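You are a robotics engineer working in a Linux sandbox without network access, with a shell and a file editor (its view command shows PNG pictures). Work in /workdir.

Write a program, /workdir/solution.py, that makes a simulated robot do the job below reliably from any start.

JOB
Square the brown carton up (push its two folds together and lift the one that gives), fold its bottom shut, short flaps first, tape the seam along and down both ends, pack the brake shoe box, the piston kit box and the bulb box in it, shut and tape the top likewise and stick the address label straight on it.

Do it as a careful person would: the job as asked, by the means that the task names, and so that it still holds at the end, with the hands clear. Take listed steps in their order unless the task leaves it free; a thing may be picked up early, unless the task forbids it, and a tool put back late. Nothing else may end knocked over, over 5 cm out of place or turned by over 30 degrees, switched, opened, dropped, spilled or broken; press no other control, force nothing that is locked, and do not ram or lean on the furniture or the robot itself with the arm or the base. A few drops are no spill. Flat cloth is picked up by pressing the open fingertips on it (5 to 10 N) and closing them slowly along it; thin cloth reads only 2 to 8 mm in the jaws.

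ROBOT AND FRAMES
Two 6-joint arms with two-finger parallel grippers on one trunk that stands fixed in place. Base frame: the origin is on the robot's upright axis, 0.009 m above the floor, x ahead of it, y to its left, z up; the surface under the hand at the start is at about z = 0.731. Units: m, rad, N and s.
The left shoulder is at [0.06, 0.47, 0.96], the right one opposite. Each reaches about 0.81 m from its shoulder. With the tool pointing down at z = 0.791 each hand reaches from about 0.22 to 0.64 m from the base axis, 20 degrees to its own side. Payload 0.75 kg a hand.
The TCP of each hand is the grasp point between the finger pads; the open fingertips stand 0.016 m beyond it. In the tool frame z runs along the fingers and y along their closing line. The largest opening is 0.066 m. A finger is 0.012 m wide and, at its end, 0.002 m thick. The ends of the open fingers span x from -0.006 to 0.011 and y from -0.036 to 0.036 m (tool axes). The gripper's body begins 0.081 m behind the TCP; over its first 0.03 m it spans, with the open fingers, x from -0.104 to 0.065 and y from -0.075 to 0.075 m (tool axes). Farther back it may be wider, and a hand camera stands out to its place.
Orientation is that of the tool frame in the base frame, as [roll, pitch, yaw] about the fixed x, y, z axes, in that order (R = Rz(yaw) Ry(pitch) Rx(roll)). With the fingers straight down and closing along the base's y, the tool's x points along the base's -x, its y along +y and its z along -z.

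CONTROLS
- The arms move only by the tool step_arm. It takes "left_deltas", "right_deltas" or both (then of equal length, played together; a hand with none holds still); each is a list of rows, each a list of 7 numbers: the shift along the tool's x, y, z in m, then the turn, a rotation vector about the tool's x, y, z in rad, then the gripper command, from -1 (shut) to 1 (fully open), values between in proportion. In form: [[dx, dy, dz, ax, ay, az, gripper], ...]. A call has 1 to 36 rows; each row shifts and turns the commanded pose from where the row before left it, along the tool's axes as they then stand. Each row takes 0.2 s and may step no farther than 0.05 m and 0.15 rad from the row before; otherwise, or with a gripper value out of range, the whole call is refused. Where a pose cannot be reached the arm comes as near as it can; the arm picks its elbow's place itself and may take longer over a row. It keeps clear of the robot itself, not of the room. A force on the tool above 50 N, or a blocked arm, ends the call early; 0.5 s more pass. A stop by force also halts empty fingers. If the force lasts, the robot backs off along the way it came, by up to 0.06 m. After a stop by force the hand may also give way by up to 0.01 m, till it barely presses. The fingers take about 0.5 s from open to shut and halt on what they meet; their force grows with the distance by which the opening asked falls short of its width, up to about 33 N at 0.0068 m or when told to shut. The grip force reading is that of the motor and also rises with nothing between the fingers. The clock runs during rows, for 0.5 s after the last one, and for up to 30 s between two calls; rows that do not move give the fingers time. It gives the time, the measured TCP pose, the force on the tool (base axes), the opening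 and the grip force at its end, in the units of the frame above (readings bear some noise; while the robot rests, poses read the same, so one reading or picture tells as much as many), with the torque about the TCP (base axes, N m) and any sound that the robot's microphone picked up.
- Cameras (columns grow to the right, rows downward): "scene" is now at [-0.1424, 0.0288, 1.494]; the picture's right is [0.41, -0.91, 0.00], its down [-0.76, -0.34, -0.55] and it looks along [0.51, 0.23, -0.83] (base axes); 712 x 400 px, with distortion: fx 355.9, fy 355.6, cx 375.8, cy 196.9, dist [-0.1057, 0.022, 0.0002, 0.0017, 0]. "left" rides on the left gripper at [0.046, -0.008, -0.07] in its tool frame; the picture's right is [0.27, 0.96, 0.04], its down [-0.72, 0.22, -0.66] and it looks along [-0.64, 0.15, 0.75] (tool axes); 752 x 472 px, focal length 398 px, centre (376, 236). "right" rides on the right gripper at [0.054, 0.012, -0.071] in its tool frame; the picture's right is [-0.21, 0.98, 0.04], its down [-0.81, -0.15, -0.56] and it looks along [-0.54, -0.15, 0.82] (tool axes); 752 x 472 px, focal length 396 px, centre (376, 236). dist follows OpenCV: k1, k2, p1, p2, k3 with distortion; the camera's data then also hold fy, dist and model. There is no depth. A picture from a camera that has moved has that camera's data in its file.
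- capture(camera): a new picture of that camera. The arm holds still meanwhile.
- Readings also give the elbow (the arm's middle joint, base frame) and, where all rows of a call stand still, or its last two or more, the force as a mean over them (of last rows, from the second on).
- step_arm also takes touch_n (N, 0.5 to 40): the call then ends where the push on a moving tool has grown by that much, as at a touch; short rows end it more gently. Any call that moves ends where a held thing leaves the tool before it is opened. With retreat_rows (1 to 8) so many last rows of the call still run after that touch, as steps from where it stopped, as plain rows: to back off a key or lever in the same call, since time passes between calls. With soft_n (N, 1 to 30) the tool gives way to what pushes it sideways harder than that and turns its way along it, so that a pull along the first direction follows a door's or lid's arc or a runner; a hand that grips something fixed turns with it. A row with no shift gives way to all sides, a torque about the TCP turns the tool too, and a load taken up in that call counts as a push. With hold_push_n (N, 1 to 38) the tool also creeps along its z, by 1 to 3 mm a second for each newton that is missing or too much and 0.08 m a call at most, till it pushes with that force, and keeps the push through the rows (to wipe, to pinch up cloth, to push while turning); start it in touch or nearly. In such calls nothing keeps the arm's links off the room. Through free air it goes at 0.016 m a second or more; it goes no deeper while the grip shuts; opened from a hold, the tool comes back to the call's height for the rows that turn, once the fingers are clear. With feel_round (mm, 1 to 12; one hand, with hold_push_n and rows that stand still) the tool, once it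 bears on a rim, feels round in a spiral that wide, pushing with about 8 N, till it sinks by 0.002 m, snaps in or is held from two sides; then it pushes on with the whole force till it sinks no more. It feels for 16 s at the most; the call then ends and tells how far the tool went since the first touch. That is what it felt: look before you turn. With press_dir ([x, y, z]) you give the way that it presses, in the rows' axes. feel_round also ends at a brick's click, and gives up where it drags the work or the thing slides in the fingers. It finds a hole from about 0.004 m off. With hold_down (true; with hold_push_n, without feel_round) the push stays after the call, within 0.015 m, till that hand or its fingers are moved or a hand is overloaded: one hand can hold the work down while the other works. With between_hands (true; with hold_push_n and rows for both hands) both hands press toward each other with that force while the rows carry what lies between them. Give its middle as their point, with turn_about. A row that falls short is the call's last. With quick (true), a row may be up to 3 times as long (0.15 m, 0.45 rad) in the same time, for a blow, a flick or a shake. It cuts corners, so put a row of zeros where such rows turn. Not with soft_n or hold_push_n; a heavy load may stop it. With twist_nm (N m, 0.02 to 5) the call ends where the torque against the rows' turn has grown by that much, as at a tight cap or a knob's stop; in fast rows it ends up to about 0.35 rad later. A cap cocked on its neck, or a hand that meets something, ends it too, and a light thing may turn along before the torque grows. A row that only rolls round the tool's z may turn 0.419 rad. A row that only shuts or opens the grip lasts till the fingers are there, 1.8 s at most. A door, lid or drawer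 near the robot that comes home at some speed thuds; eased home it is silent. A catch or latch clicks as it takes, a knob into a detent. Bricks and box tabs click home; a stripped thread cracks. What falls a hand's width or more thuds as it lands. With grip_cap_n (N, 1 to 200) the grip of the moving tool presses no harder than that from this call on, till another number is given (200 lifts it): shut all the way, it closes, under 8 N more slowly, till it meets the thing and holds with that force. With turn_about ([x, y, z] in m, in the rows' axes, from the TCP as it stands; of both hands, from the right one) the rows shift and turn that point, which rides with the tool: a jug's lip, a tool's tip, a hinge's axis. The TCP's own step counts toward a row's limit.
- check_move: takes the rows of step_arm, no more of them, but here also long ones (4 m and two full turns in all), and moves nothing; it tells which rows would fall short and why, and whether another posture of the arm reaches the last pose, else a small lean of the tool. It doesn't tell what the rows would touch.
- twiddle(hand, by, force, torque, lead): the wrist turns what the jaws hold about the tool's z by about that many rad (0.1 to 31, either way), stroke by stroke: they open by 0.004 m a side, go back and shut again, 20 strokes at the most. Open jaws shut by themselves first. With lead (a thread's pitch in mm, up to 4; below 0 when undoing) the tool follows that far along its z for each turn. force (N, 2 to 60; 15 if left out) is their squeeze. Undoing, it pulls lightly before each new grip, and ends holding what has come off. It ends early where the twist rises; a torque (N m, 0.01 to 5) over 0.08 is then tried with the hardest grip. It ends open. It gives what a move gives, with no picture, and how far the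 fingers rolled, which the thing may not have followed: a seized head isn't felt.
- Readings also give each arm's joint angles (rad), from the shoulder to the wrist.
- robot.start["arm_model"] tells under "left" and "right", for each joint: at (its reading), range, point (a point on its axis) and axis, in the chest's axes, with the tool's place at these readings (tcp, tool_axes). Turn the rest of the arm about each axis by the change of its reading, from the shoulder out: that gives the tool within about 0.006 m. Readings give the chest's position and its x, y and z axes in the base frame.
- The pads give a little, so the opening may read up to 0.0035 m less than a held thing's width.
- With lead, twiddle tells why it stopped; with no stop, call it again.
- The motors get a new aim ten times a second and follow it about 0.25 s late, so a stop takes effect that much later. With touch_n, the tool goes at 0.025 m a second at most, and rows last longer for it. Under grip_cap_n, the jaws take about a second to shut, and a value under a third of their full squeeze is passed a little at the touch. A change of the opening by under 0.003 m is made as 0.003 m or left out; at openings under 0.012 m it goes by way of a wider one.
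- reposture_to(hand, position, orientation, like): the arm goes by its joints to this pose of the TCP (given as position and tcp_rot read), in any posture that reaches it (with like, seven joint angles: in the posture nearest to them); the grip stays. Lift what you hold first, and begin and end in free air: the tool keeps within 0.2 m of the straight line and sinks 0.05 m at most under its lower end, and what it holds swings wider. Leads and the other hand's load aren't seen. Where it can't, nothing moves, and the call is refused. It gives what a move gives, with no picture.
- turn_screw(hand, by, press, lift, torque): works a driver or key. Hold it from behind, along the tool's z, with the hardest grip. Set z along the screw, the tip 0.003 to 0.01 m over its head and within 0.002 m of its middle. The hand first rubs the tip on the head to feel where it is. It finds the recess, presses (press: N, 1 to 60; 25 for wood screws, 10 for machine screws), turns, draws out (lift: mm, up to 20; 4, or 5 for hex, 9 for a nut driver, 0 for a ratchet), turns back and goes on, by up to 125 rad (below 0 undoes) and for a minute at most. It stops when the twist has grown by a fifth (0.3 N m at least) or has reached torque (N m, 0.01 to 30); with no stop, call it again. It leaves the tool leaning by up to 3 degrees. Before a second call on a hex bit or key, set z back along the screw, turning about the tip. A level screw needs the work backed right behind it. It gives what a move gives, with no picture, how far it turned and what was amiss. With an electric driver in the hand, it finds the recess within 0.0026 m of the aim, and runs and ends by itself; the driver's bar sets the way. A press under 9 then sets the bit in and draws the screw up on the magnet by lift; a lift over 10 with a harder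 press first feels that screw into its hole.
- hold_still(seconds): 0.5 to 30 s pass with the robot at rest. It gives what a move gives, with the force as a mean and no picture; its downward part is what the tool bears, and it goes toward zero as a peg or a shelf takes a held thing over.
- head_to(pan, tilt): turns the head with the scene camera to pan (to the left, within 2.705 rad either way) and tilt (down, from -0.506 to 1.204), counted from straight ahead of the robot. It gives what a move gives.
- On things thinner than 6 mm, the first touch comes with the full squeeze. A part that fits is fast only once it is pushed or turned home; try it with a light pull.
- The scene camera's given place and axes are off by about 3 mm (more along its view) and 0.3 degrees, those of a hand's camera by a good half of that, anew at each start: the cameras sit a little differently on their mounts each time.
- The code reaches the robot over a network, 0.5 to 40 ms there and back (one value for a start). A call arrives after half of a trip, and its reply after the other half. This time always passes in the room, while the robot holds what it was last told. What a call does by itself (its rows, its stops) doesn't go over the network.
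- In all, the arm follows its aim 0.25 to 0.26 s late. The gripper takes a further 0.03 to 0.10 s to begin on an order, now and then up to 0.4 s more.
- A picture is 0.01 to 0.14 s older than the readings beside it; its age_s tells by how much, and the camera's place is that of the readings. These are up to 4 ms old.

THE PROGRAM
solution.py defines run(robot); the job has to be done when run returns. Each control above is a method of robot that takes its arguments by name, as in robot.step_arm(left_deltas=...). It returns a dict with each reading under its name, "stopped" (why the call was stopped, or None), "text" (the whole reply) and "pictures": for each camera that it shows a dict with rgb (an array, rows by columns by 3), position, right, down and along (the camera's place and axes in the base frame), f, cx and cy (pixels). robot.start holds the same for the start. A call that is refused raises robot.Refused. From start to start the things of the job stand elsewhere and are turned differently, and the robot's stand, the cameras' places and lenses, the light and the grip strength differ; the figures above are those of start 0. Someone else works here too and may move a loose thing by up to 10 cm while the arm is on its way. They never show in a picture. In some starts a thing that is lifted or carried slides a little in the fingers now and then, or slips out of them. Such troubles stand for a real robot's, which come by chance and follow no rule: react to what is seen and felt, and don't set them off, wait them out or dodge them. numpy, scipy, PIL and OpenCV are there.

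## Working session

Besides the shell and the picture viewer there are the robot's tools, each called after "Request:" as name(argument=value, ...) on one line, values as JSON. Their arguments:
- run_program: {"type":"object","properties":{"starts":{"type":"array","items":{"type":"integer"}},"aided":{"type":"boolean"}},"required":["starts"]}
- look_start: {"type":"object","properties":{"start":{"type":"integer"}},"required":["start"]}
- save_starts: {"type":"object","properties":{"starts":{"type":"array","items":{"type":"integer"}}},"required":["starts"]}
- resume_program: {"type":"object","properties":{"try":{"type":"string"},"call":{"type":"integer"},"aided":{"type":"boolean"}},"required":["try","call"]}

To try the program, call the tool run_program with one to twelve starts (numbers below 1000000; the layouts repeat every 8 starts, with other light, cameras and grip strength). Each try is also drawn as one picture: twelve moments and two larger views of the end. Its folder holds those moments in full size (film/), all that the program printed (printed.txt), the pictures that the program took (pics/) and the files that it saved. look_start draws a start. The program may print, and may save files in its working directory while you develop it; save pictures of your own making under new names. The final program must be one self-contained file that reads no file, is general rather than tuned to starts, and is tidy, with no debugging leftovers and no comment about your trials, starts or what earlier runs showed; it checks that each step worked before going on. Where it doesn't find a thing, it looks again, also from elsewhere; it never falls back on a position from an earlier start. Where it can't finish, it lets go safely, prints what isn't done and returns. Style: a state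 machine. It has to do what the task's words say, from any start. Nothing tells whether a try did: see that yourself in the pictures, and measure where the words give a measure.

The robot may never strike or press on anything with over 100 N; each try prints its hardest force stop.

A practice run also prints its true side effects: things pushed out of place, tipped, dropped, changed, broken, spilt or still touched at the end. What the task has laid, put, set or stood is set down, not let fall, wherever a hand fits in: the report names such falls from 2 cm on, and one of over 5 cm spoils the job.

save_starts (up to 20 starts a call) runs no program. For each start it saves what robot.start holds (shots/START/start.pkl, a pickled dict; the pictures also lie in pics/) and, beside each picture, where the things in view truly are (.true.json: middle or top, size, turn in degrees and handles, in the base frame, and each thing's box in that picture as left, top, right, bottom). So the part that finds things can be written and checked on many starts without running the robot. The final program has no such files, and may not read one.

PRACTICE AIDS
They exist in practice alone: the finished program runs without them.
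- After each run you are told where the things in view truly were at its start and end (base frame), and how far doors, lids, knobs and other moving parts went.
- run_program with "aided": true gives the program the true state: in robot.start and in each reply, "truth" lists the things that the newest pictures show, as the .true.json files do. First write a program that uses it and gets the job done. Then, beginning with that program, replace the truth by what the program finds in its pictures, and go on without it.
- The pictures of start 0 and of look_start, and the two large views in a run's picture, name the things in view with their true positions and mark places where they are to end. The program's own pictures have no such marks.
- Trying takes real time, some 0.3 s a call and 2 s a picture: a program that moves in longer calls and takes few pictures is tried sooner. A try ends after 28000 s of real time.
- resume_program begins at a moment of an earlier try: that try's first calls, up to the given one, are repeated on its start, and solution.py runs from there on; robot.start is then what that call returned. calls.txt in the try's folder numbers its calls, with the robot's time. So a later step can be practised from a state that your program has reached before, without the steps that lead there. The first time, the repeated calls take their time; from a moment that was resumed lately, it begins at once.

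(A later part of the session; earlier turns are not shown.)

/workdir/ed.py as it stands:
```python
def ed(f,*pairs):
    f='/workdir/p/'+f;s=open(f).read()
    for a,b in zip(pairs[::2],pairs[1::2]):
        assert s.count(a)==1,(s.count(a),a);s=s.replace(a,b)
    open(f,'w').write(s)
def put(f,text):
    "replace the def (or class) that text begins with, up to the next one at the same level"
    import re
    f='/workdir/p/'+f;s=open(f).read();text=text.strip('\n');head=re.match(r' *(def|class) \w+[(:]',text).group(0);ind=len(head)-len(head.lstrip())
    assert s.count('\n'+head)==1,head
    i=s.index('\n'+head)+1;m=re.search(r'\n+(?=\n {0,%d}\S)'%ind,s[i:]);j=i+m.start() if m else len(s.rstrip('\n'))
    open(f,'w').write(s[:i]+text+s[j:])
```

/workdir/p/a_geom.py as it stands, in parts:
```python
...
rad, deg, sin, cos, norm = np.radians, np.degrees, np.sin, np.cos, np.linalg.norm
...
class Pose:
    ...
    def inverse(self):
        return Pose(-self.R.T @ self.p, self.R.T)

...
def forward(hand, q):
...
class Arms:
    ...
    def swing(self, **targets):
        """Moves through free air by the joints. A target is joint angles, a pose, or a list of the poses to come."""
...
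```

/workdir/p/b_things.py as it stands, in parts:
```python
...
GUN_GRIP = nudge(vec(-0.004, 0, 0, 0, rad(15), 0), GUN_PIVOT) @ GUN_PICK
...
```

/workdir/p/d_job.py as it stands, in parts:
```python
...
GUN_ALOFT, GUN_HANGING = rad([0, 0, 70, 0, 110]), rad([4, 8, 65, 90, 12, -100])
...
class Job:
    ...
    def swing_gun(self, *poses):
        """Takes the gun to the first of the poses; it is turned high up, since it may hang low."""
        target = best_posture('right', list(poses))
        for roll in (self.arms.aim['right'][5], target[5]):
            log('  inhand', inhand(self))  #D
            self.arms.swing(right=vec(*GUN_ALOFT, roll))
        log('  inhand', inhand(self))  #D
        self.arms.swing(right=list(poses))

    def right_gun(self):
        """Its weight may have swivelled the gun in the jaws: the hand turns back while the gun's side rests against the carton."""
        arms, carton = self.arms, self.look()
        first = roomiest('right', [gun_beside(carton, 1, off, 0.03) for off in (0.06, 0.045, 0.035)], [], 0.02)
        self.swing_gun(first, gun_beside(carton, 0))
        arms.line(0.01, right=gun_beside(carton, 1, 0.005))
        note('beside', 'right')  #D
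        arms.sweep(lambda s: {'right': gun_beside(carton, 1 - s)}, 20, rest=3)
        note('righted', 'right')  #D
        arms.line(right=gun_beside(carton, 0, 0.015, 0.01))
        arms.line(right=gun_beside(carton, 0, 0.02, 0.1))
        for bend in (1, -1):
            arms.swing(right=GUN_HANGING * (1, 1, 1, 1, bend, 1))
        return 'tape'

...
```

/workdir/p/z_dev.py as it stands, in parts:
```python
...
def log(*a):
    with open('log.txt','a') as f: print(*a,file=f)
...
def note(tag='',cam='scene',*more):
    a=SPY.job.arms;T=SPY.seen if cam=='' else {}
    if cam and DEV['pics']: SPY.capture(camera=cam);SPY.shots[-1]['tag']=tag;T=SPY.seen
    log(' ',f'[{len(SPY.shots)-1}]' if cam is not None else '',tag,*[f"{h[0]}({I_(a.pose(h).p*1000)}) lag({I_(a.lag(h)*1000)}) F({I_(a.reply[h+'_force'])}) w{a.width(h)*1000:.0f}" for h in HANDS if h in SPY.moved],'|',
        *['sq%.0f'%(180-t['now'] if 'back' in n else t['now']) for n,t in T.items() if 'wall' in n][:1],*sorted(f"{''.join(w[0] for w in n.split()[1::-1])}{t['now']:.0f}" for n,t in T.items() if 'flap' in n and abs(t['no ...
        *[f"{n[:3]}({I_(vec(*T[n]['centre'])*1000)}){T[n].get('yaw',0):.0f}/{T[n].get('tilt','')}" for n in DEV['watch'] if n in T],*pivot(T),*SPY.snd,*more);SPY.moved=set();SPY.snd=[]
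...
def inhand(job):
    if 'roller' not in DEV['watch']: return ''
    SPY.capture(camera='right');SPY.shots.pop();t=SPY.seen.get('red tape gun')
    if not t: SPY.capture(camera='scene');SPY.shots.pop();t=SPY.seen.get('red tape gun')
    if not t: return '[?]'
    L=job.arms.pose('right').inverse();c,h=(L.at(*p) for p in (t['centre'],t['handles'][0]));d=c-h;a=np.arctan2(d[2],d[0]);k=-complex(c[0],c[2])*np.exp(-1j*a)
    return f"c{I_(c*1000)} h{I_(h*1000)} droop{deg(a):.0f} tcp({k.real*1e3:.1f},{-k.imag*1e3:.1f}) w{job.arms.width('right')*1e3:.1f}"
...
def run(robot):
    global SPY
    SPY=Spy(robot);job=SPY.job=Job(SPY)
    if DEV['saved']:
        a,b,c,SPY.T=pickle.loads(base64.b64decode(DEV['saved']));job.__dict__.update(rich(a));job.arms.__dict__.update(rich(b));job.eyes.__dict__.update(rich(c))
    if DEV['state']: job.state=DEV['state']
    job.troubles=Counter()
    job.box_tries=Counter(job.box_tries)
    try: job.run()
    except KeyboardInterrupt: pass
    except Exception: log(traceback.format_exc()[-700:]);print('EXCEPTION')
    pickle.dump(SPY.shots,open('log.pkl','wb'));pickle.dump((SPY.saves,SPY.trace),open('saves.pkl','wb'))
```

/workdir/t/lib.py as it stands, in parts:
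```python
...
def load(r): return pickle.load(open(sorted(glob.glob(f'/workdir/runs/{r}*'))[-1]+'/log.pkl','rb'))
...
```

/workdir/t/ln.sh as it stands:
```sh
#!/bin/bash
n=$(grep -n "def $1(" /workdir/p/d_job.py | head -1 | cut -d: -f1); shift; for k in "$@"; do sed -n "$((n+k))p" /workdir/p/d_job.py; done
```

View /workdir/t/a.png

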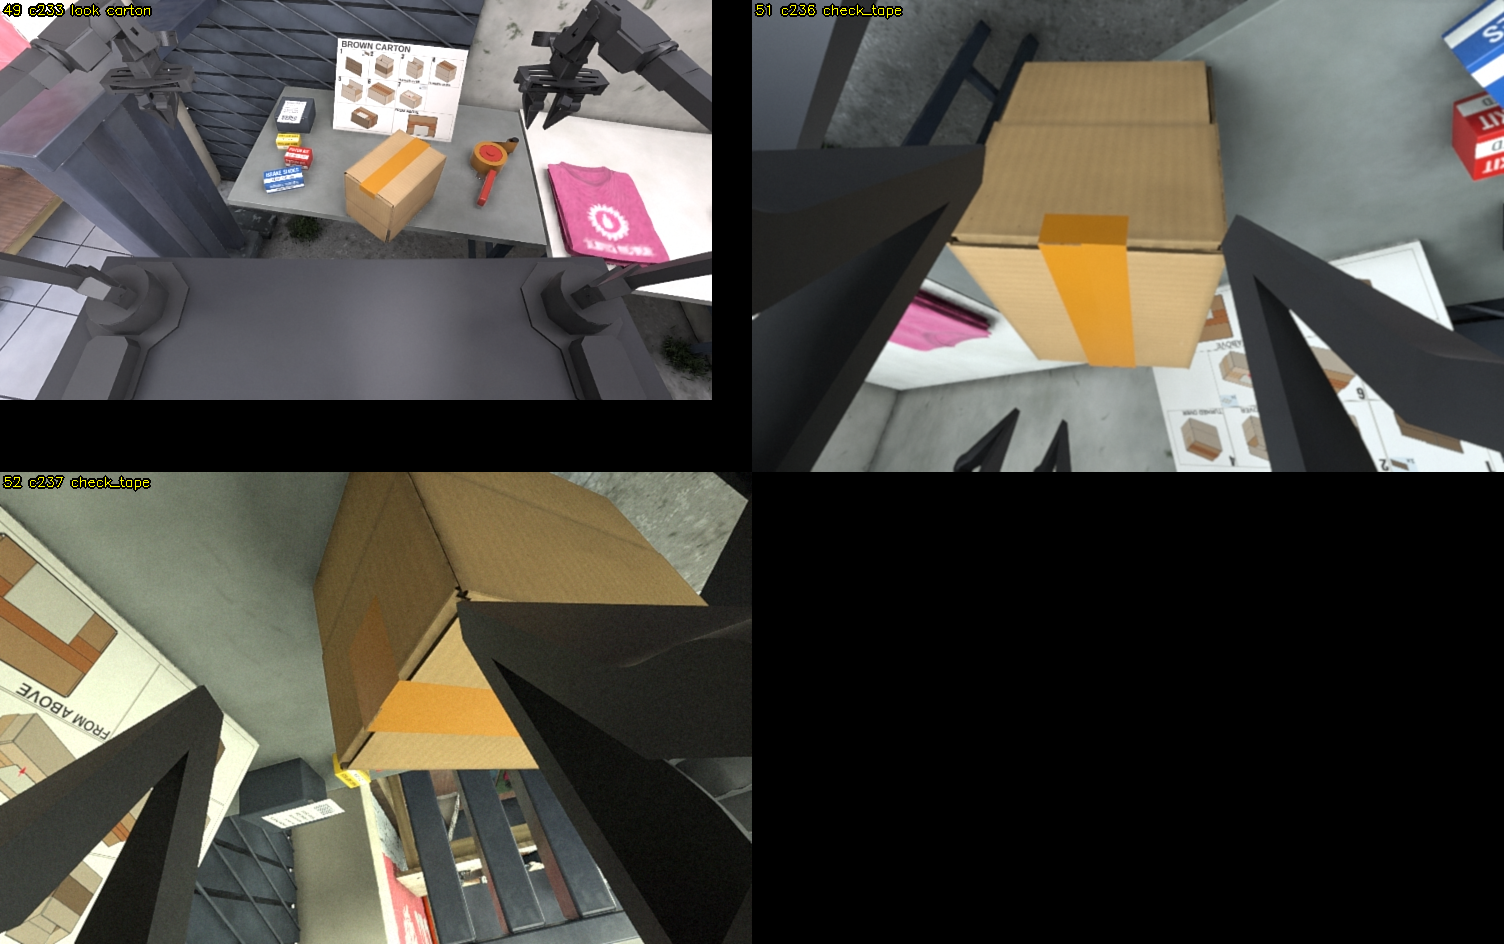

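```bash
cd /workdir && cat LG; ls -d runs* tries* 2>/dev/null; for d in $(ls -d */140_start* 2>/dev/null); do echo -n "$d: "; grep -A1 "check_tape call" $d/log.txt | grep -o "carto([^)]*) by([^)]*)" | tr '\n' ' '; echo; done
```

```text
#!/bin/bash
# LG run from_idx to_idx [width]: log between save indices
awk -v a=$2 -v b=$3 '/^== /{i=$2} i>=a&&i<=b' runs/$1/log.txt | sed -E 's/ F\([^)]*\)//g; s/ ?add\([^)]*\)[^ ]*//; s/ [lr]\(3(2[89]|3[012]),-?3(4[89]|5[012]),11[12].\) lag\([^)]*\) w[0-9]+//g; s/ call [0-9]+ t=[0-9]+//' | cut -c1-${4:-220}
runs
runs/140_start102: carto(397,-107,859,-56) by(4,7,1) carto(424,-117,786,-58) by(1,0,1) 
runs/140_start103: carto(397,-112,858,-57) by(3,2,0) carto(422,-121,784,-59) by(0,-1,0) 
runs/140_start104: carto(391,-114,858,-55) by(2,1,0) carto(422,-129,784,-58) by(0,-1,0) carto(423,-129,784,-58) by(-1,-1,0) 
runs/140_start105: carto(409,-103,875,-53) by(2,3,1) carto(421,-97,801,-55) by(-1,3,0) 
runs/140_start106: carto(404,-107,858,-43) by(15,10,8) 
runs/140_start107: carto(391,-109,856,-57) by(0,8,1) carto(420,-105,783,-56) by(-2,5,1) 
runs/140_start108: carto(407,-108,871,-55) by(3,3,1) carto(420,-122,798,-56) by(0,-1,1) 
runs/140_start109: carto(412,-100,871,-51) by(0,7,0) carto(419,-102,797,-54) by(-3,6,0) 
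runs/140_start110: 
runs/140_start111: carto(396,-111,859,-58) by(4,1,0) carto(422,-120,786,-59) by(0,-2,0) 
```

```bash
cd /workdir && ./LG 140_start104 9 12 260; echo ...; ./LG 140_start104 39 50 400
```

```text
== 9 take_gun
  [39] look tape (407,-460,761,-69) by(0,0,0) 0 0.94 | sq90 bb90 bf90 bl90 br90 tf2 bro(325,-157,858)-56/90
  [40] look tape (407,-456,761,-69) by(0,4,0) 0 0.85 r(369,-407,837) lag(-1,0,0) w34 | sq90 bb90 bf90 bl90 br90 tf2 bro(325,-157,858)-56/90 confirm
   around r(371,-402,749) lag(-2,-1,-3) w34 |
   eased r(369,-403,749) lag(0,0,0) w34 |
== 10 right_gun
  [41] look carto(389,-114,858,-55) by(-3,0,0) 89,90,93,94,90,4 0.95 r(391,-472,1049) lag(2,2,1) w19 | sq90 bb90 bf90 bl90 br90 tf2 bro(325,-157,858)-56/90 droop58
  inhand 
  inhand 
  inhand 
  [41] beside r(432,-248,1054) lag(1,2,0) w19 |
  [41] righted r(429,-247,1072) lag(-1,2,0) w19 |
== 11 tape
  [42] look carto(388,-114,858,-55) by(0,0,0) 89,90,95,96,90,4 0.97 r(640,-477,1399) lag(1,1,-3) w18 | sq90 bb90 bf90 bl90 tf2 bro(325,-157,858)-56/90 droop9
  aside 33 0.46
  [43] TROUBLE the tape gun does not hang straight in the jaws r(565,-343,1110) lag(2,-1,-4) w18 |
== 12 recover
  inhand 
  inhand 
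  inhand 
...
== 39 tape
  [110] look carto(423,-128,784,-59) by(0,0,0) 90,90,92,99,90,90 0.94 r(644,-475,1395) lag(-2,0,1) w19 | sq90 tb90 tf90 tl90 tr90 bro(485,-88,783)-59/90 droop12
  aside 19 0.45
  aside 10 0.38
  aside -5 0.47
  aside -3 0.45
  aside -5 0.42
  aside -15 0.38
  [116] hold l(436,-12,849) lag(-2,6,-30) w0 r(464,-178,1058) lag(0,1,-11) w18 | rip
  [116] try r(398,-39,1055) lag(-1,2,-15) w18 |
  [116] end l(437,-12,849) lag(-3,9,-37) w0 r(306,134,918) lag(7,-3,0) w20 | 64
  roll 146,-41>0,-14,-2 126,-43>-4,-14,-1r 126,-40>-5,-13,-3 126,-26>-8,-12,-5 125,6>-6,-9,-8!r 124,22>-2,-7,-8! 130,32>-3,-5,0 103,32>0,-6,0 101,12>1,-14,-4r 88,20>-2,-13,-5 86,12>0,-10,-4r 75,12>3,-6,-4 50,12>4,-4,-5r 0,12>5,8,-7 -60,12>6,10,-7s -95,12>6,12,-8 -111,12>6,13,-8 -108,14>-1,10,-9 -144,12>8,11,-7 -144,-5>7,15,-5 -126,-9>12,16,-2r -126,-11>14,15,-3r -126,-25>19,13,0 -126,-35>20,12,-1 
== 40 lift_gun
== 41 put_gun
  inhand 
  inhand 
  inhand 
== 42 check_tape
  [117] look carto(422,-129,784,-58) by(0,-1,0) 89,90,92,110,90,90 1.00 | sq90 tb90 tf90 tl90 tr90 bro(485,-89,783)-59/90 snap
  tape 101,101,102,101,101,101,102,101,101,101,101,102,102,101,102,102,101,101,101,101,101,100,100,93,66,48,46,46,46,46,46,46,46,46,46,48
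  tape 54,53,53,54,51
  tape 60,61,59,59,58
  [120] TROUBLE the tape does not run along the whole seam and down both ends |
== 43 recover
== 44 check_place
  [121] look carto(422,-129,784,-58) by(-1,0,0) 89,81,89,86,88,90 0.99 | sq90 tb90 tf90 tl90 tr90 bro(485,-89,783)-59/90
== 45 hold_flaps
  [122] look carto(422,-129,784,-58) by(0,0,0) 89,82,91,88,88,90 0.99 | sq90 tb90 tf90 tl90 tr90 bro(485,-89,783)-59/90
  [122] shut l(424,-70,854) lag(-2,2,-9) w0 r(411,-169,851) lag(-3,-4,-11) w0 | -1,1,-1 0,-2,1
  [123] look carto(423,-129,784,-59) by(1,0,0) 90,90,90,94,90,90 0.98 | sq90 tb90 tf90 tl90 tr90 bro(486,-89,783)-59/90
  [123] open l(407,-80,861) lag(-5,-1,-10) w52 | -1,5,0
  [123] pressed l(402,-83,853) lag(-9,4,-26) w52 | -1,5,-2
== 46 take_gun
  [124] look tape (401,-453,763,-69) by(-6,3,0) 0 0.94 | sq90 tb90 tf90 tl90 tr90 bro(486,-89,783)-59/90
  [125] look tape (402,-453,763,-70) by(1,1,-1) 0 0.75 r(363,-401,841) lag(0,1,-2) w34 | sq90 tb90 tf90 tl90 bro(485,-89,783)-59/90 confirm
   around r(365,-398,750) lag(0,-2,-1) w34 |
== 47 right_gun
  [126] look carto(423,-129,784,-59) by(0,1,0) 90,90,91,96,90,90 0.93 r(387,-468,1051) lag(2,1,-2) w20 | sq90 tb90 tf90 tl90 bro(485,-89,783)-59/90 droop58
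  inhand 
  inhand 
  inhand 
  [126] beside r(457,-263,979) lag(2,0,2) w20 |
  [126] righted r(454,-262,997) lag(0,0,1) w19 |
== 48 tape
  [127] look carto(423,-129,784,-59) by(0,0,0) 90,90,92,97,90,90 0.92 r(642,-474,1397) lag(-1,-2,-1) w19 | sq90 tb90 tf90 tl90 bro(485,-89,783)-59/90 droop9
  aside 19 0.46
  aside 10 0.39
  aside -4 0.48
  aside -2 0.45
  aside -4 0.41
  aside -15 0.41
  [133] hold l(439,-13,850) lag(-4,6,-31) w0 r(463,-179,1058) lag(0,1,-11) w18 |
  [133] try r(397,-38,1054) lag(-1,1,-14) w18 |
  [133] end l(439,-13,849) lag(-5,10,-38) w0 r(304,136,913) lag(6,-3,1) w20 | 66
  roll 146,-41>-2,-12,-2 126,-43>-4,-13,-2 126,-40>-5,-12,-2r 126,-26>-7,-10,-5 125,0>-7,-9,-8!r 124,22>-4,-7,-8! 130,32>-2,-5,-1 103,32>-2,-6,-1 101,12>-1,-14,-3r 88,20>-2,-14,-5 86,12>-1,-10,-3r 75,12>3,-7,-4 50,12>2,-6,-5r 0,12>3,8,-6 -60,12>4,10,-7s -95,12>4,12,-9 -109,12>4,12,-8 -108,14>-2,10,-9 -144,12>7,8,-7 -144,-5>8,12,-5 -126,-9>12,14,-2 -126,-8>14,14,-1r -126,-23>18,13,0 -126,-32>20,11,
== 49 lift_gun
== 50 put_gun
  inhand 
  inhand 
  inhand 
```

```bash
cd /workdir && ls runs/140_start110 runs/140_start104; python3 - <<'E'
import pickle,glob
for s in range(102,112):
    sv,tr=pickle.load(open(f'runs/140_start{s}/saves.pkl','rb'))
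    print(s,[ (round(r['right_gripper_force']),round(r['right_gripper_width']*1e4)) for n,st,_,r in tr if st=='right_gun'][:11])
E
./mk2 -r 140_start104 -i 9 -q -w roller -stop lift_gun
```

```text
runs/140_start104:
calls.txt
film
film.png
log.pkl
log.txt
pics
printed.txt
saves.pkl
solution.py

runs/140_start110:
calls.txt
film
film.png
log.pkl
log.txt
pics
printed.txt
saves.pkl
solution.py
102 [(33, 192), (33, 192), (33, 192), (33, 192), (33, 189), (33, 189), (33, 189), (33, 189), (33, 189), (34, 189), (34, 189)]
103 [(33, 195), (33, 195), (33, 195), (33, 195), (33, 195), (33, 195), (33, 195), (33, 195), (33, 195), (32, 195), (33, 195)]
104 [(23, 193), (23, 193), (23, 193), (23, 193), (23, 186), (23, 186), (22, 186), (23, 184), (23, 184), (24, 184), (23, 184)]
105 [(33, 194), (33, 194), (33, 194), (33, 194), (33, 194), (33, 194), (33, 194), (33, 194), (33, 194), (33, 194), (33, 194)]
106 [(26, 194), (26, 194), (27, 194), (26, 194), (26, 189), (26, 189), (26, 189), (26, 189), (26, 189), (26, 189), (26, 189)]
107 [(33, 199), (32, 199), (33, 199), (32, 199), (33, 199), (33, 199), (32, 199), (33, 199), (33, 199), (33, 199), (33, 199)]
108 [(33, 195), (33, 195), (33, 195), (33, 195), (34, 195), (33, 195), (33, 195), (32, 195), (33, 195), (33, 195), (33, 195)]
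109 [(24, 195), (24, 195), (24, 195), (24, 195), (24, 195), (24, 188), (24, 188), (24, 188), (24, 188), (24, 188), (24, 188)]
110 [(28, 195), (28, 195), (28, 195), (22, 0), (22, 0), (22, 0)]
111 [(33, 197), (33, 197), (33, 197), (34, 197), (33, 196), (33, 196), (33, 196), (34, 196), (33, 196), (33, 196), (33, 196)]
resume 140_start104 call 161 take_gun
built 1927 lines
```

Request:
resume_program(try="140_start104", call=161, aided=true)

```text
start 104: the program ran to its end; ended at 324 s after 2 calls; force stops 0; side effects: pa carton back bottom is still touched; pa carton front bottom is still touched; picture: runs/141_start104/film.png
truly, at the start (base frame, m): brown carton middle [0.451, -0.077, 0.733], turned -102.0 degrees; brake shoe box middle [0.369, 0.165, 0.751], turned -101.0 degrees; brown carton inside top [0.407, -0.068, 0.81], turned -102.0 degrees; piston kit box middle [0.481, 0.194, 0.752], turned -119.0 degrees; bulb box middle [0.538, 0.12, 0.749], turned -104.0 degrees; address label middle [0.648, 0.126, 0.806], turned -102.0 degrees; brown carton back bottom flap middle [0.333, -0.205, 0.742], turned to 0.0 degrees (shut 90.0, open 0.0); brown carton front bottom flap middle [0.364, -0.059, 0.733], turned to 0.0 degrees (shut 90.0, open 0.0); brown carton back wall middle [0.42, -0.224, 0.742], turned to 178.0 degrees (shut 90.0, open 0.0); brown carton left bottom flap middle [0.375, -0.025, 0.74], turned to 0.0 degrees (shut 90.0, open 0.0); brown carton left wall middle [0.459, -0.043, 0.74], turned to 2.0 degrees (shut 90.0, open 0.0); brown carton back top flap middle [0.506, -0.243, 0.742], turned to 0.0 degrees (shut 90.0, open 0.0); brown carton front top flap middle [0.538, -0.096, 0.733], turned to 0.0 degrees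 (shut 90.0, open 0.0); brown carton left top flap middle [0.542, -0.061, 0.74], turned to 0.0 degrees (shut 90.0, open 0.0); label feeder middle [0.674, 0.12, 0.769], turned -102.0 degrees; red tape gun middle [0.403, -0.457, 0.76], turned -69.0 degrees
truly, at the end (base frame, m): brown carton middle [0.325, -0.157, 0.858], turned -56.0 degrees; brake shoe box middle [0.369, 0.165, 0.751], turned -101.0 degrees; piston kit box middle [0.481, 0.194, 0.752], turned -119.0 degrees; bulb box middle [0.538, 0.12, 0.749], turned -104.0 degrees; address label middle [0.648, 0.126, 0.806], turned -102.0 degrees; brown carton left bottom flap middle [0.347, -0.053, 0.904], turned to 90.0 degrees (shut 90.0, open 0.0); brown carton back bottom flap middle [0.42, -0.092, 0.908], turned to 90.3 degrees (shut 90.0, open 0.0); brown carton front bottom flap middle [0.356, -0.135, 0.908], turned to 90.3 degrees (shut 90.0, open 0.0); brown carton left wall middle [0.325, -0.021, 0.858], turned to 89.8 degrees (shut 90.0, open 0.0); brown carton right bottom flap middle [0.43, -0.174, 0.904], turned to 90.0 degrees (shut 90.0, open 0.0); brown carton left top flap middle [0.325, -0.021, 0.773], turned to 0.0 degrees (shut 90.0, open 0.0); brown carton right wall middle [0.452, -0.206, 0.858], turned to 89.8 degrees (shut 90.0, open 0.0); brown carton front top flap middle [0.326, -0.156, 0.769], turned to 2.2 degrees (shut 90.0, open 0.0); red tape gun middle [0.403, -0.457, 0.76], turned -69.0 degrees; brown carton right top flap middle [0.452, -0.206, 0.773], turned to 0.0 degrees (shut 90.0, open 0.0); carton leaflet middle [0.722, -0.213, 0.864], turned -102.0 degrees
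truly, parts that move: brown carton back bottom flap turns from 90 (shut) to 0 (open) degrees: 0 at the start, 0 to 90.3 on the way, 90.3 at the end; brown carton front bottom flap turns from 90 (shut) to 0 (open) degrees: 0 at the start, 0 to 90.3 on the way, 90.3 at the end; brown carton back wall turns from 90 (shut) to 0 (open) degrees: 178 at the start, 45 to 178 on the way, 90.2 at the end; brown carton left bottom flap turns from 90 (shut) to 0 (open) degrees: 0 at the start, 0 to 128.9 on the way, 90 at the end; brown carton left wall turns from 90 (shut) to 0 (open) degrees: 2 at the start, 2 to 135 on the way, 89.8 at the end; brown carton back top flap turns from 90 (shut) to 0 (open) degrees: 0 at the start, -0.9 to 2.4 on the way, -0.9 at the end; brown carton front top flap turns from 90 (shut) to 0 (open) degrees: 0 at the start, -1.1 to 2.3 on the way, 2.2 at the end; brown carton left top flap turns from 90 (shut) to 0 (open) degrees: 0 at the start, 0 to 0 on the way, 0 at the end
EXCEPTION
```

```bash
cd /workdir && tail -12 runs/141_start104/log.txt; cat mk2
```

```text
~~~~~~~~~~~~~~~~~~~~~^^
  File "solution.py", line 1469, in take_gun
    arms.swing(right=gun_grip(gun, 0.034).back(0.2))
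    ~~~~~~~~~~^^^^^^^^^^^^^^^^^^^^^^^^^^^^^^^^^^^^^^
  File "solution.py", line 305, in swing
    self.follow({hand: [self.aim[hand] + (end - self.aim[hand]) * s for s in shares] for hand, end in ends.items()})
    ~~~~~~~~~~~^^^^^^^^^^^^^^^^^^^^^^^^^^^^^^^^^^^^^^^^^^^^^^^^^^^^^^^^^^^^^^^^^^^^^^^^^^^^^^^^^^^^^^^^^^^^^^^^^^^^^
  File "solution.py", line 281, in follow
    self.sounds.update(str(self.reply.get('heard')).split(', '))
    ~~~~~~~~~~~~~~~~~~^^^^^^^^^^^^^^^^^^^^^^^^^^^^^^^^^^^^^^^^^^
ValueError: dictionary update sequence element #0 has length 4; 2 is required

#!/usr/bin/env python3
# mk2 [-r RUN -i SAVE] [-state S] [-stop S] [-n count] [-w watch,..] [-q] [-final]
import argparse,glob,pickle,base64,re
ap=argparse.ArgumentParser()
for o in('-r','-state','-stop'): ap.add_argument(o)
ap.add_argument('-i',type=int,default=-1);ap.add_argument('-n',type=int,default=999);ap.add_argument('-t',type=int,default=0);ap.add_argument('-w',default='brown carton');ap.add_argument('-q',action='store_true');ap.add_argument('-final',action='store_true')
a=ap.parse_args();F=sorted(glob.glob('/workdir/p/*.py'))
if a.final: s=''.join(l for f in F if 'dev' not in f for l in open(f) if not l.rstrip().endswith('#D')).rstrip()+'\n'
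else:
    D=dict(troubles=a.t,call=0,saved=None,state=a.state,stop=a.stop,count=a.n,watch=a.w.split(','),pics=not a.q,reply=None)
    if a.r:
        run=sorted(glob.glob('/workdir/runs/'+a.r+'*'))[-1];st,n,blob,r=pickle.load(open(run+'/saves.pkl','rb'))[0][a.i]
        D.update(call=n,saved=base64.b64encode(blob).decode());pickle.dump(r,open('/tmp/reply.pkl','wb'));print('resume',run.split('/')[-1],'call',n,st)
    s=''.join(open(f).read() for f in F)+f'DEV={D!r}\n'
open('/workdir/solution.py','w').write(s);compile(s,'solution.py','exec')
import dis,builtins,types,sys
m=types.ModuleType('chk');sys.modules['chk']=m;c=compile(s,'solution.py','exec');exec(c,m.__dict__)
def walk(c):
    for i in dis.get_instructions(c):
        if i.opname=='LOAD_GLOBAL' and i.argval not in m.__dict__ and not hasattr(builtins,i.argval) and i.argval!='SPY': print('UNDEFINED',i.argval,'in',c.co_name)
    for k in c.co_consts:
        if isinstance(k,types.CodeType): walk(k)
walk(c);print('built',len(s.split('\n')),'lines')
```

```bash
cd /workdir && sed -i 's/    job.box_tries=Counter(job.box_tries)/    job.box_tries=Counter(job.box_tries);job.arms.sounds=Counter(job.arms.sounds)/' p/z_dev.py && python3 - <<'E'
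from ed import *
ed('d_job.py',"""        note('righted', 'right')  #D
""","""        note('righted', 'right', inhand(self))  #D
""","""        note('beside', 'right')  #D
""","""        note('beside', 'right', inhand(self))  #D
""","""        for bend in (1, -1):
            arms.swing(right=GUN_HANGING * (1, 1, 1, 1, bend, 1))
""","""        log('  inhand', inhand(self))  #D
        for bend in (1, -1):
            arms.swing(right=GUN_HANGING * (1, 1, 1, 1, bend, 1))
            log('  inhand', inhand(self))  #D
""")
E
./mk2 -r 140_start104 -i 9 -w roller -stop lift_gun
```

```text
resume 140_start104 call 161 take_gun
built 1929 lines
```

Request:
resume_program(try="140_start104", call=161, aided=true)

```text
start 104: the program ran to its end; ended at 436 s after 96 calls; force stops 0; side effects: pa carton back bottom is still touched; pa gun is still touched; picture: runs/142_start104/film.png
truly, at the start (base frame, m): brown carton middle [0.451, -0.077, 0.733], turned -102.0 degrees; brake shoe box middle [0.369, 0.165, 0.751], turned -101.0 degrees; brown carton inside top [0.407, -0.068, 0.81], turned -102.0 degrees; piston kit box middle [0.481, 0.194, 0.752], turned -119.0 degrees; bulb box middle [0.538, 0.12, 0.749], turned -104.0 degrees; address label middle [0.648, 0.126, 0.806], turned -102.0 degrees; brown carton back bottom flap middle [0.333, -0.205, 0.742], turned to 0.0 degrees (shut 90.0, open 0.0); brown carton front bottom flap middle [0.364, -0.059, 0.733], turned to 0.0 degrees (shut 90.0, open 0.0); brown carton back wall middle [0.42, -0.224, 0.742], turned to 178.0 degrees (shut 90.0, open 0.0); brown carton left bottom flap middle [0.375, -0.025, 0.74], turned to 0.0 degrees (shut 90.0, open 0.0); brown carton left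 wall middle [0.459, -0.043, 0.74], turned to 2.0 degrees (shut 90.0, open 0.0); brown carton back top flap middle [0.506, -0.243, 0.742], turned to 0.0 degrees (shut 90.0, open 0.0); brown carton front top flap middle [0.538, -0.096, 0.733], turned to 0.0 degrees (shut 90.0, open 0.0); brown carton left top flap middle [0.542, -0.061, 0.74], turned to 0.0 degrees (shut 90.0, open 0.0); label feeder middle [0.674, 0.12, 0.769], turned -102.0 degrees; red tape gun middle [0.403, -0.457, 0.76], turned -69.0 degrees
truly, at the end (base frame, m): brown carton middle [0.325, -0.157, 0.858], turned -56.0 degrees; brake shoe box middle [0.369, 0.165, 0.751], turned -101.0 degrees; brown carton inside top [0.389, -0.114, 0.902], turned -56.0 degrees; piston kit box middle [0.481, 0.194, 0.752], turned -119.0 degrees; bulb box middle [0.538, 0.12, 0.749], turned -104.0 degrees; address label middle [0.648, 0.126, 0.806], turned -102.0 degrees; brown carton left bottom flap middle [0.347, -0.053, 0.904], turned to 90.0 degrees (shut 90.0, open 0.0); brown carton left wall middle [0.326, -0.022, 0.858], turned to 89.7 degrees (shut 90.0, open 0.0); brown carton back bottom flap middle [0.421, -0.092, 0.908], turned to 90.3 degrees (shut 90.0, open 0.0); red tape gun middle [0.302, 0.01, 1.015], turned -68.0 degrees; brown carton back wall middle [0.452, -0.071, 0.858], turned to 90.3 degrees (shut 90.0, open 0.0); brown carton front bottom flap middle [0.357, -0.135, 0.908], turned to 90.3 degrees (shut 90.0, open 0.0); brown carton left top flap middle [0.326, -0.022, 0.773], turned to 0.0 degrees (shut 90.0, open 0.0); brown carton right bottom flap middle [0.431, -0.174, 0.904], turned to 90.0 degrees (shut 90.0, open 0.0); brown carton right wall middle [0.452, -0.206, 0.858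], turned to 89.7 degrees (shut 90.0, open 0.0); brown carton front top flap middle [0.326, -0.156, 0.769], turned to 1.9 degrees (shut 90.0, open 0.0)
truly, parts that move: brown carton back bottom flap turns from 90 (shut) to 0 (open) degrees: 0 at the start, 0 to 90.3 on the way, 90.3 at the end; brown carton front bottom flap turns from 90 (shut) to 0 (open) degrees: 0 at the start, 0 to 90.3 on the way, 90.3 at the end; brown carton back wall turns from 90 (shut) to 0 (open) degrees: 178 at the start, 90.2 to 178 on the way, 90.3 at the end; brown carton left bottom flap turns from 90 (shut) to 0 (open) degrees: 0 at the start, 0 to 90 on the way, 90 at the end; brown carton left wall turns from 90 (shut) to 0 (open) degrees: 2 at the start, 2 to 89.8 on the way, 89.7 at the end; brown carton back top flap turns from 90 (shut) to 0 (open) degrees: 0 at the start, 0 to 0 on the way, 0 at the end; brown carton front top flap turns from 90 (shut) to 0 (open) degrees: 0 at the start, 0 to 2.4 on the way, 1.9 at the end; brown carton left top flap turns from 90 (shut) to 0 (open) degrees: 0 at the start, 0 to 0 on the way, 0 at the end
```

```bash
cd /workdir && ./LG 142_start104 0 5 330 | sed 's/sq90 bb90 bf90 bl90//; s/bro([^ ]*//'
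```

```text
== 0 take_gun
  [0] look tape (407,-460,761,-69) by(0,0,0) 0 0.90 |  br90 tf2
  [1] look tape (407,-456,761,-69) by(0,4,0) 0 0.83 r(369,-407,837) lag(-1,0,0) w34 |  br90 tf2 confirm
   around r(370,-403,749) lag(-2,0,-3) w34 |
   eased r(370,-403,749) lag(-1,0,0) w34 |
== 1 right_gun
  [2] look carto(389,-114,858,-55) by(-3,0,0) 89,90,93,93,90,4 0.96 r(391,-473,1049) lag(2,3,0) w19 |  br90 tf2 droop58
  inhand c65,-13,33 h-4,2,-31 droop43 tcp(-69.6,-19.9) w18.9
  inhand c66,-13,33 h-4,3,-31 droop43 tcp(-70.6,-20.0) w18.9
  inhand c65,-13,33 h-4,3,-31 droop43 tcp(-70.1,-19.9) w18.9
  [3] beside r(432,-248,1054) lag(1,2,0) w19 |  br90 tf2 droop57 c65,-14,32 h-4,1,-31 droop42 tcp(-70.0,-20.2) w18.9
  [4] righted r(429,-247,1071) lag(-1,2,0) w18 |  br90 tf2 droop0 c70,-11,-39 h-21,5,-15 droop-15 tcp(-77.3,-19.8) w18.4
  inhand c70,-11,-38 h-21,6,-15 droop-14 tcp(-77.2,-19.5) w18.4
  inhand c71,-16,-36 h-22,1,-22 droop-9 tcp(-75.3,-25.3) w18.4
  inhand c72,-18,-36 h-22,-1,-22 droop-9 tcp(-76.2,-25.0) w18.4
== 2 tape
  [5] look carto(388,-114,858,-55) by(0,0,0) 89,90,96,96,90,5 0.95 r(640,-477,1401) lag(2,2,-4) w18 |  br90 tf2 droop6
  aside 24 0.46
  aside -4 0.45
  aside -3 0.45
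  aside -4 0.43
  aside -9 0.45
  aside -10 0.42
  [12] hold l(396,2,923) lag(-2,4,-28) w0 r(445,-158,1141) lag(0,2,-13) w18 |  br90 tf2 droop-1
  [13] try r(365,-25,1139) lag(0,4,-16) w18 |  br90 tf2 droop-5
  [14] end l(396,1,923) lag(-2,8,-35) w0 r(229,176,919) lag(11,-4,-2) w20 |  br90 tf2 droop-8 86
  roll 146,-41>0,-17,-4[138,-51;184] 126,-43>8,-15,-3[125,-53;184] 126,-40>8,-15,-5r[126,-51;184] 126,-26>6,-14,-3r[125,-39;184] 126,-12>4,-13,-4[126,-27;186] 126,-3>4,-11,-6[126,-19;186] 130,32>5,-7,-3[136,20;184] 103,32>3,-7,-1[103,25;184] 101,12>3,-1,6r[105,13;184] 88,20>3,-4,6[88,21;184] 86,12>4,-2,6r[91,13;184] 75,12>9,1,5[
== 3 lift_gun
```

```bash
cd /workdir && cat > t/ga.py <<'E'
import pickle,glob,re,sys
for d in sorted(sum([glob.glob(f'/workdir/runs/{r}_*') for r in sys.argv[1:]],[])):
    try: sv,tr=pickle.load(open(d+'/saves.pkl','rb'));L=open(d+'/log.txt').read()
    except Exception: continue
    out=[]
    for m in re.finditer(r'== \d+ tape call (\d+).*\n.*droop(-?\d+)\n  aside (-?\d+)',L):
        n=int(m[1]);r=[r for k,st,_,r in tr if k<=n and st=='right_gun']
        if len(r)>10: out.append(f"F{r[-1]['right_gripper_force']:.0f} w{r[-11]['right_gripper_width']*1e4:.0f}>{r[-1]['right_gripper_width']*1e4:.0f} d{m[2]} a{m[3]}")
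    if out: print(d.split('/')[-1],' | '.join(out))
E
python3 t/ga.py 119 12? 13? 140; grep -n "HANDLE" p/b_things.py | head -3; python3 t/v.py -r 142_start104 -i=3,4 -n 2 -s 1
```

```text
125_start48 F22 w194>175 d4 a12
125_start50 F28 w192>189 d0 a1 | F28 w195>189 d1 a2
125_start51 F22 w193>186 d1 a7 | F21 w193>186 d3 a12 | F21 w193>186 d3 a11 | F21 w343>200 d10 a35
125_start52 F21 w193>186 d2 a8 | F21 w193>186 d1 a7 | F21 w193>184 d1 a8 | F21 w193>186 d2 a7 | F21 w193>186 d1 a8
125_start53 F31 w195>195 d1 a2 | F31 w195>195 d1 a1
125_start55 F33 w195>195 d-1 a-1 | F33 w195>187 d2 a7
127_start52 F21 w193>186 d2 a7
132_start51 F21 w193>186 d1 a6 | F20 w193>186 d2 a11 | F21 w196>189 d3 a11
132_start52 F21 w193>187 d2 a7 | F21 w193>187 d6 a20
132_start56 F29 w196>196 d1 a1 | F29 w194>194 d0 a0 | F29 w196>196 d1 a2 | F29 w198>196 d1 a1
132_start57 F33 w195>189 d0 a3 | F33 w198>198 d2 a4
132_start58 F33 w194>194 d2 a6 | F33 w198>198 d1 a2
132_start59 F22 w195>189 d0 a3 | F22 w196>188 d5 a17
132_start60 F33 w198>194 d3 a3 | F33 w194>194 d1 a-1
132_start61 F30 w195>195 d1 a3 | F30 w195>191 d-2 a2
132_start62 F33 w194>194 d1 a0 | F33 w198>198 d2 a1
132_start63 F33 w192>187 d3 a2 | F33 w192>177 d3 a-9 | F33 w192>182 d8 a15
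134_start101 F21 w193>186 d1 a11
136_start101 F21 w193>187 d4 a15
138_start101 F21 w193>187 d3 a16
140_start102 F34 w192>189 d2 a2 | F33 w196>182 d6 a10
140_start103 F33 w195>195 d1 a1 | F33 w195>195 d1 a2
140_start104 F23 w193>184 d9 a33 | F23 w193>186 d7 a23 | F23 w193>186 d12 a19 | F23 w196>186 d9 a19 | F23 w193>184 d16 a0 | F23 w196>186 d11 a32
140_start105 F33 w194>194 d2 a2 | F33 w206>186 d8 a18
140_start106 F26 w194>189 d2 a1
140_start107 F33 w199>199 d1 a3 | F34 w200>200 d0 a4
140_start108 F33 w195>195 d2 a-3 | F32 w195>195 d2 a-1
140_start109 F24 w195>188 d-0 a2 | F24 w195>189 d-0 a0
140_start111 F33 w197>196 d1 a1 | F33 w196>195 d1 a0
20:HANDLE = np.vstack([CUBE * (vec(0.1205, 0.0148, 0.026) + axis * 0.007) for axis in (X, Y, Z)])
187:        return [solid(self, (-0.088, -0.017, 0), 1, HANDLE), solid(self, (0.036, 0.0105, 0.001), (0.107, 0.107, 0.048), DRUM)]
```

View /workdir/t/a.png

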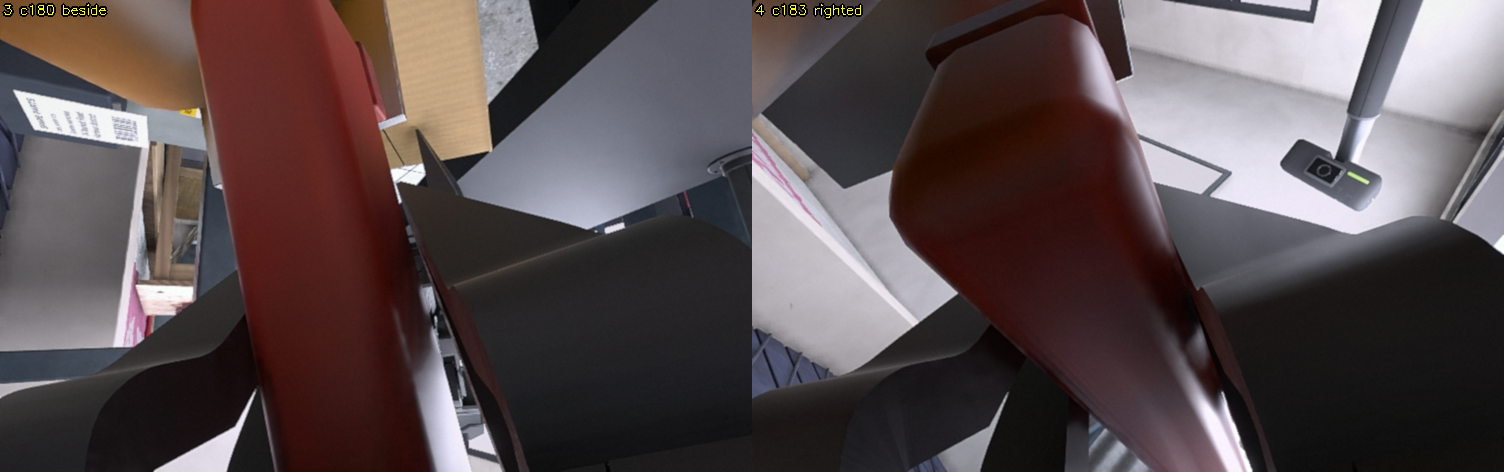

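```bash
cd /workdir && cat t/h.py; cat > /tmp/a.py <<'E'
exec(open('t/h.py').read())
sv,tr=pickle.load(open('runs/142_start104/saves.pkl','rb'))
prev=None
for n,st,a,r in tr:
    if st in('right_gun','tape') and 178<n<200:
        q=a['right'][0]
        if prev is not None:
            print(n,st,np.round(deg(q)),[ (lambda g:(round(deg(np.arcsin(g.R[2,2]))),round(deg(np.arcsin(-g.R[2,0])))))(forward('right',prev+(q-prev)*s)@GUN_GRIP.inverse()) for s in np.linspace(0,1,7)])
        prev=q
E
python3 /tmp/a.py
```

```text
import sys,types,pickle,glob,json,time,os,numpy as np
m=types.ModuleType('sol');sys.modules['sol']=m
exec(compile(''.join(open(f).read() for f in sorted(glob.glob('/workdir/p/*.py'))),'s','exec'),m.__dict__);from sol import *
sys.path.insert(0,'/workdir/t');from mont import mont
class Fake:
    def __init__(s,r): s.start=r
def rundir(r): return sorted(glob.glob('/workdir/runs/'+r+'*'))[-1]
def shots(r): return pickle.load(open((r if '/' in r else rundir(r))+'/log.pkl','rb'))
from scipy.optimize import least_squares
def mkview(l,off=None,err=None,seat=None):
    a=Arms(Fake(l['r']));p=dict(l['pic'])
    if p['rgb'].ndim==1: p['rgb']=cv2.imdecode(p['rgb'],1)
    off=l.get('off') if off is None else off;err=l.get('err') if err is None else err
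    if off: a.offset=off
    a.seat=seat or rich(l.get('seat')) or a.seat
    v=View(l['cam'],p,a,err[l['cam']] if err else np.zeros(6));v.raw=p['rgb'];return v
def draw(v,*things,crop=None,s=1,reach=3):
    im=v.raw[...,::-1].copy();im[v.blind>0]=im[v.blind>0]*0.7+np.array([50,0,0]);im=cv2.resize(im,None,fx=s,fy=s,interpolation=cv2.INTER_CUBIC if s>1 else cv2.INTER_AREA)
    for t in things:
        W,N=v.outline(t.solids())
        for p in v.project(W@np.vstack(t.solids())): cv2.circle(im,tuple(np.int32((p+.5)*s)),1,(0,0,255),-1)
        for p in v.edges(t,reach).pixels: cv2.circle(im,tuple(np.int32((p+.5)*s)),1,(0,255,0),-1)
    if crop:
        c=np.int32(v.project(things[0].p)*s);w,h=np.int32(np.array(crop)*s);im=cv2.getRectSubPix(im,(int(w),int(h)),(float(c[0]),float(c[1])))
    return im
def flat_truth(T):
    T={t['name'].replace('brown carton ',''):t for t in T} if isinstance(T,list) else T
    u=level(rad(T['brown carton']['yaw']));u*=-np.sign(u[1]);R=np.column_stack([u,Z,np.cross(u,Z)])
    return Carton(vec(*T['brown carton']['centre'])+R@(level(rad(2))*0.075+Y*0.002),R,rad([2,0,0,0,0,0]))
def diff(a,b,per=np.pi): return f"d({I_((a.p-b.p)*1000)}) {deg(wrap(heading(a.R[:,0])-heading(b.R[:,0]),per)):.1f}"
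def final(r,i=-1):
    sv,tr=pickle.load(open(rundir(r)+'/saves.pkl','rb'));a,b,c,T=pickle.loads(sv[i][2]);return rich(a),rich(b),rich(c),T
def cal76(n):
    "views, carton, and truth moved into the calibrated frame"
    off,err,seat,c=pickle.load(open('/workdir/t/cal76.pkl','rb'))[n];c=rich(c);L=shots(f'076_start{n}');V=[mkview(l,off,err,rich(seat)) for l in L];T=final(f'076_start{n}')[3]
    for v,l in zip(V,L): v.tag=l['tag']
    T={**json.load(open('/workdir/t/extra.json'))[str(n)],**T};t=flat_truth(T);G=Pose(c.p,c.R)@Pose(t.p,t.R).inverse()
    return V,c,{k:G@Pose(vec(*x['centre']),turn(Z,rad(x['yaw']))) for k,x in T.items() if x.get('yaw') is not None and 'centre' in x},T
def wire(v,solids,im=None,col=(0,255,0)):
    im=v.raw[...,::-1].copy() if im is None else im
    for s in solids: cv2.polylines(im,[cv2.convexHull(np.int32(v.project(s)*16))],True,col,1,cv2.LINE_AA,4)
    return im
def cut(im,c,w,h,s=1): return cv2.resize(cv2.getRectSubPix(im,(w,h),tuple(map(float,c))),None,fx=s,fy=s,interpolation=cv2.INTER_CUBIC)
def grid(ims,n): ims=ims+[ims[0]*0]*(-len(ims)%n);cv2.imwrite('/workdir/t/a.png',np.vstack([np.hstack(ims[i:i+n]) for i in range(0,len(ims),n)]))
def gauge(L):
    "map from the true frame into the calibrated one, for a run that began with the survey"
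    i=[i for i,l in enumerate(L) if l['tag']=='look carton'][0];c=rich(L[i]['job'])['carton'];t=flat_truth([t for l in L[:i+1] for t in l['truth']])
    return Pose(c.p,c.R)@Pose(t.p,t.R).inverse()
184 right_gun [   7.   34.   86.   88.  119. -125.] [(3, 82), (3, 82), (3, 82), (3, 82), (3, 82), (3, 82), (3, 82)]
185 right_gun [   7.   27.   78.   95.  118. -109.] [(3, 82), (3, 82), (3, 82), (3, 82), (3, 82), (3, 82), (3, 82)]
187 right_gun [  5.   8.  65.  87.  12. -99.] [(3, 82), (9, 78), (13, 73), (13, 70), (10, 70), (5, 72), (-2, 75)]
189 right_gun [  5.   8.  65.  87.  11. -99.] [(-2, 75), (-2, 75), (-2, 75), (-2, 75), (-2, 75), (-2, 75), (-2, 75)]
190 right_gun [  5.   8.  65.  87. -12. -99.] [(-2, 75), (-2, 76), (-2, 77), (-3, 78), (-3, 79), (-3, 80), (-3, 82)]
191 right_gun [  5.   8.  65.  87. -12. -99.] [(-3, 82), (-3, 82), (-3, 82), (-3, 82), (-3, 82), (-3, 82), (-3, 82)]
194 tape [  7.   8. 121. -28. -56.  52.] [(-3, 82), (0, 88), (-1, 88), (-4, 82), (-6, 78), (-4, 72), (1, 61)]
196 tape [ -0.  45. 118. -25. -75.  94.] [(1, 61), (1, 52), (2, 42), (2, 32), (1, 22), (1, 13), (0, 3)]
198 tape [  3.  45. 121. -23. -77.  93.] [(0, 3), (0, 3), (0, 3), (0, 3), (0, 3), (0, 3), (0, 3)]
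```

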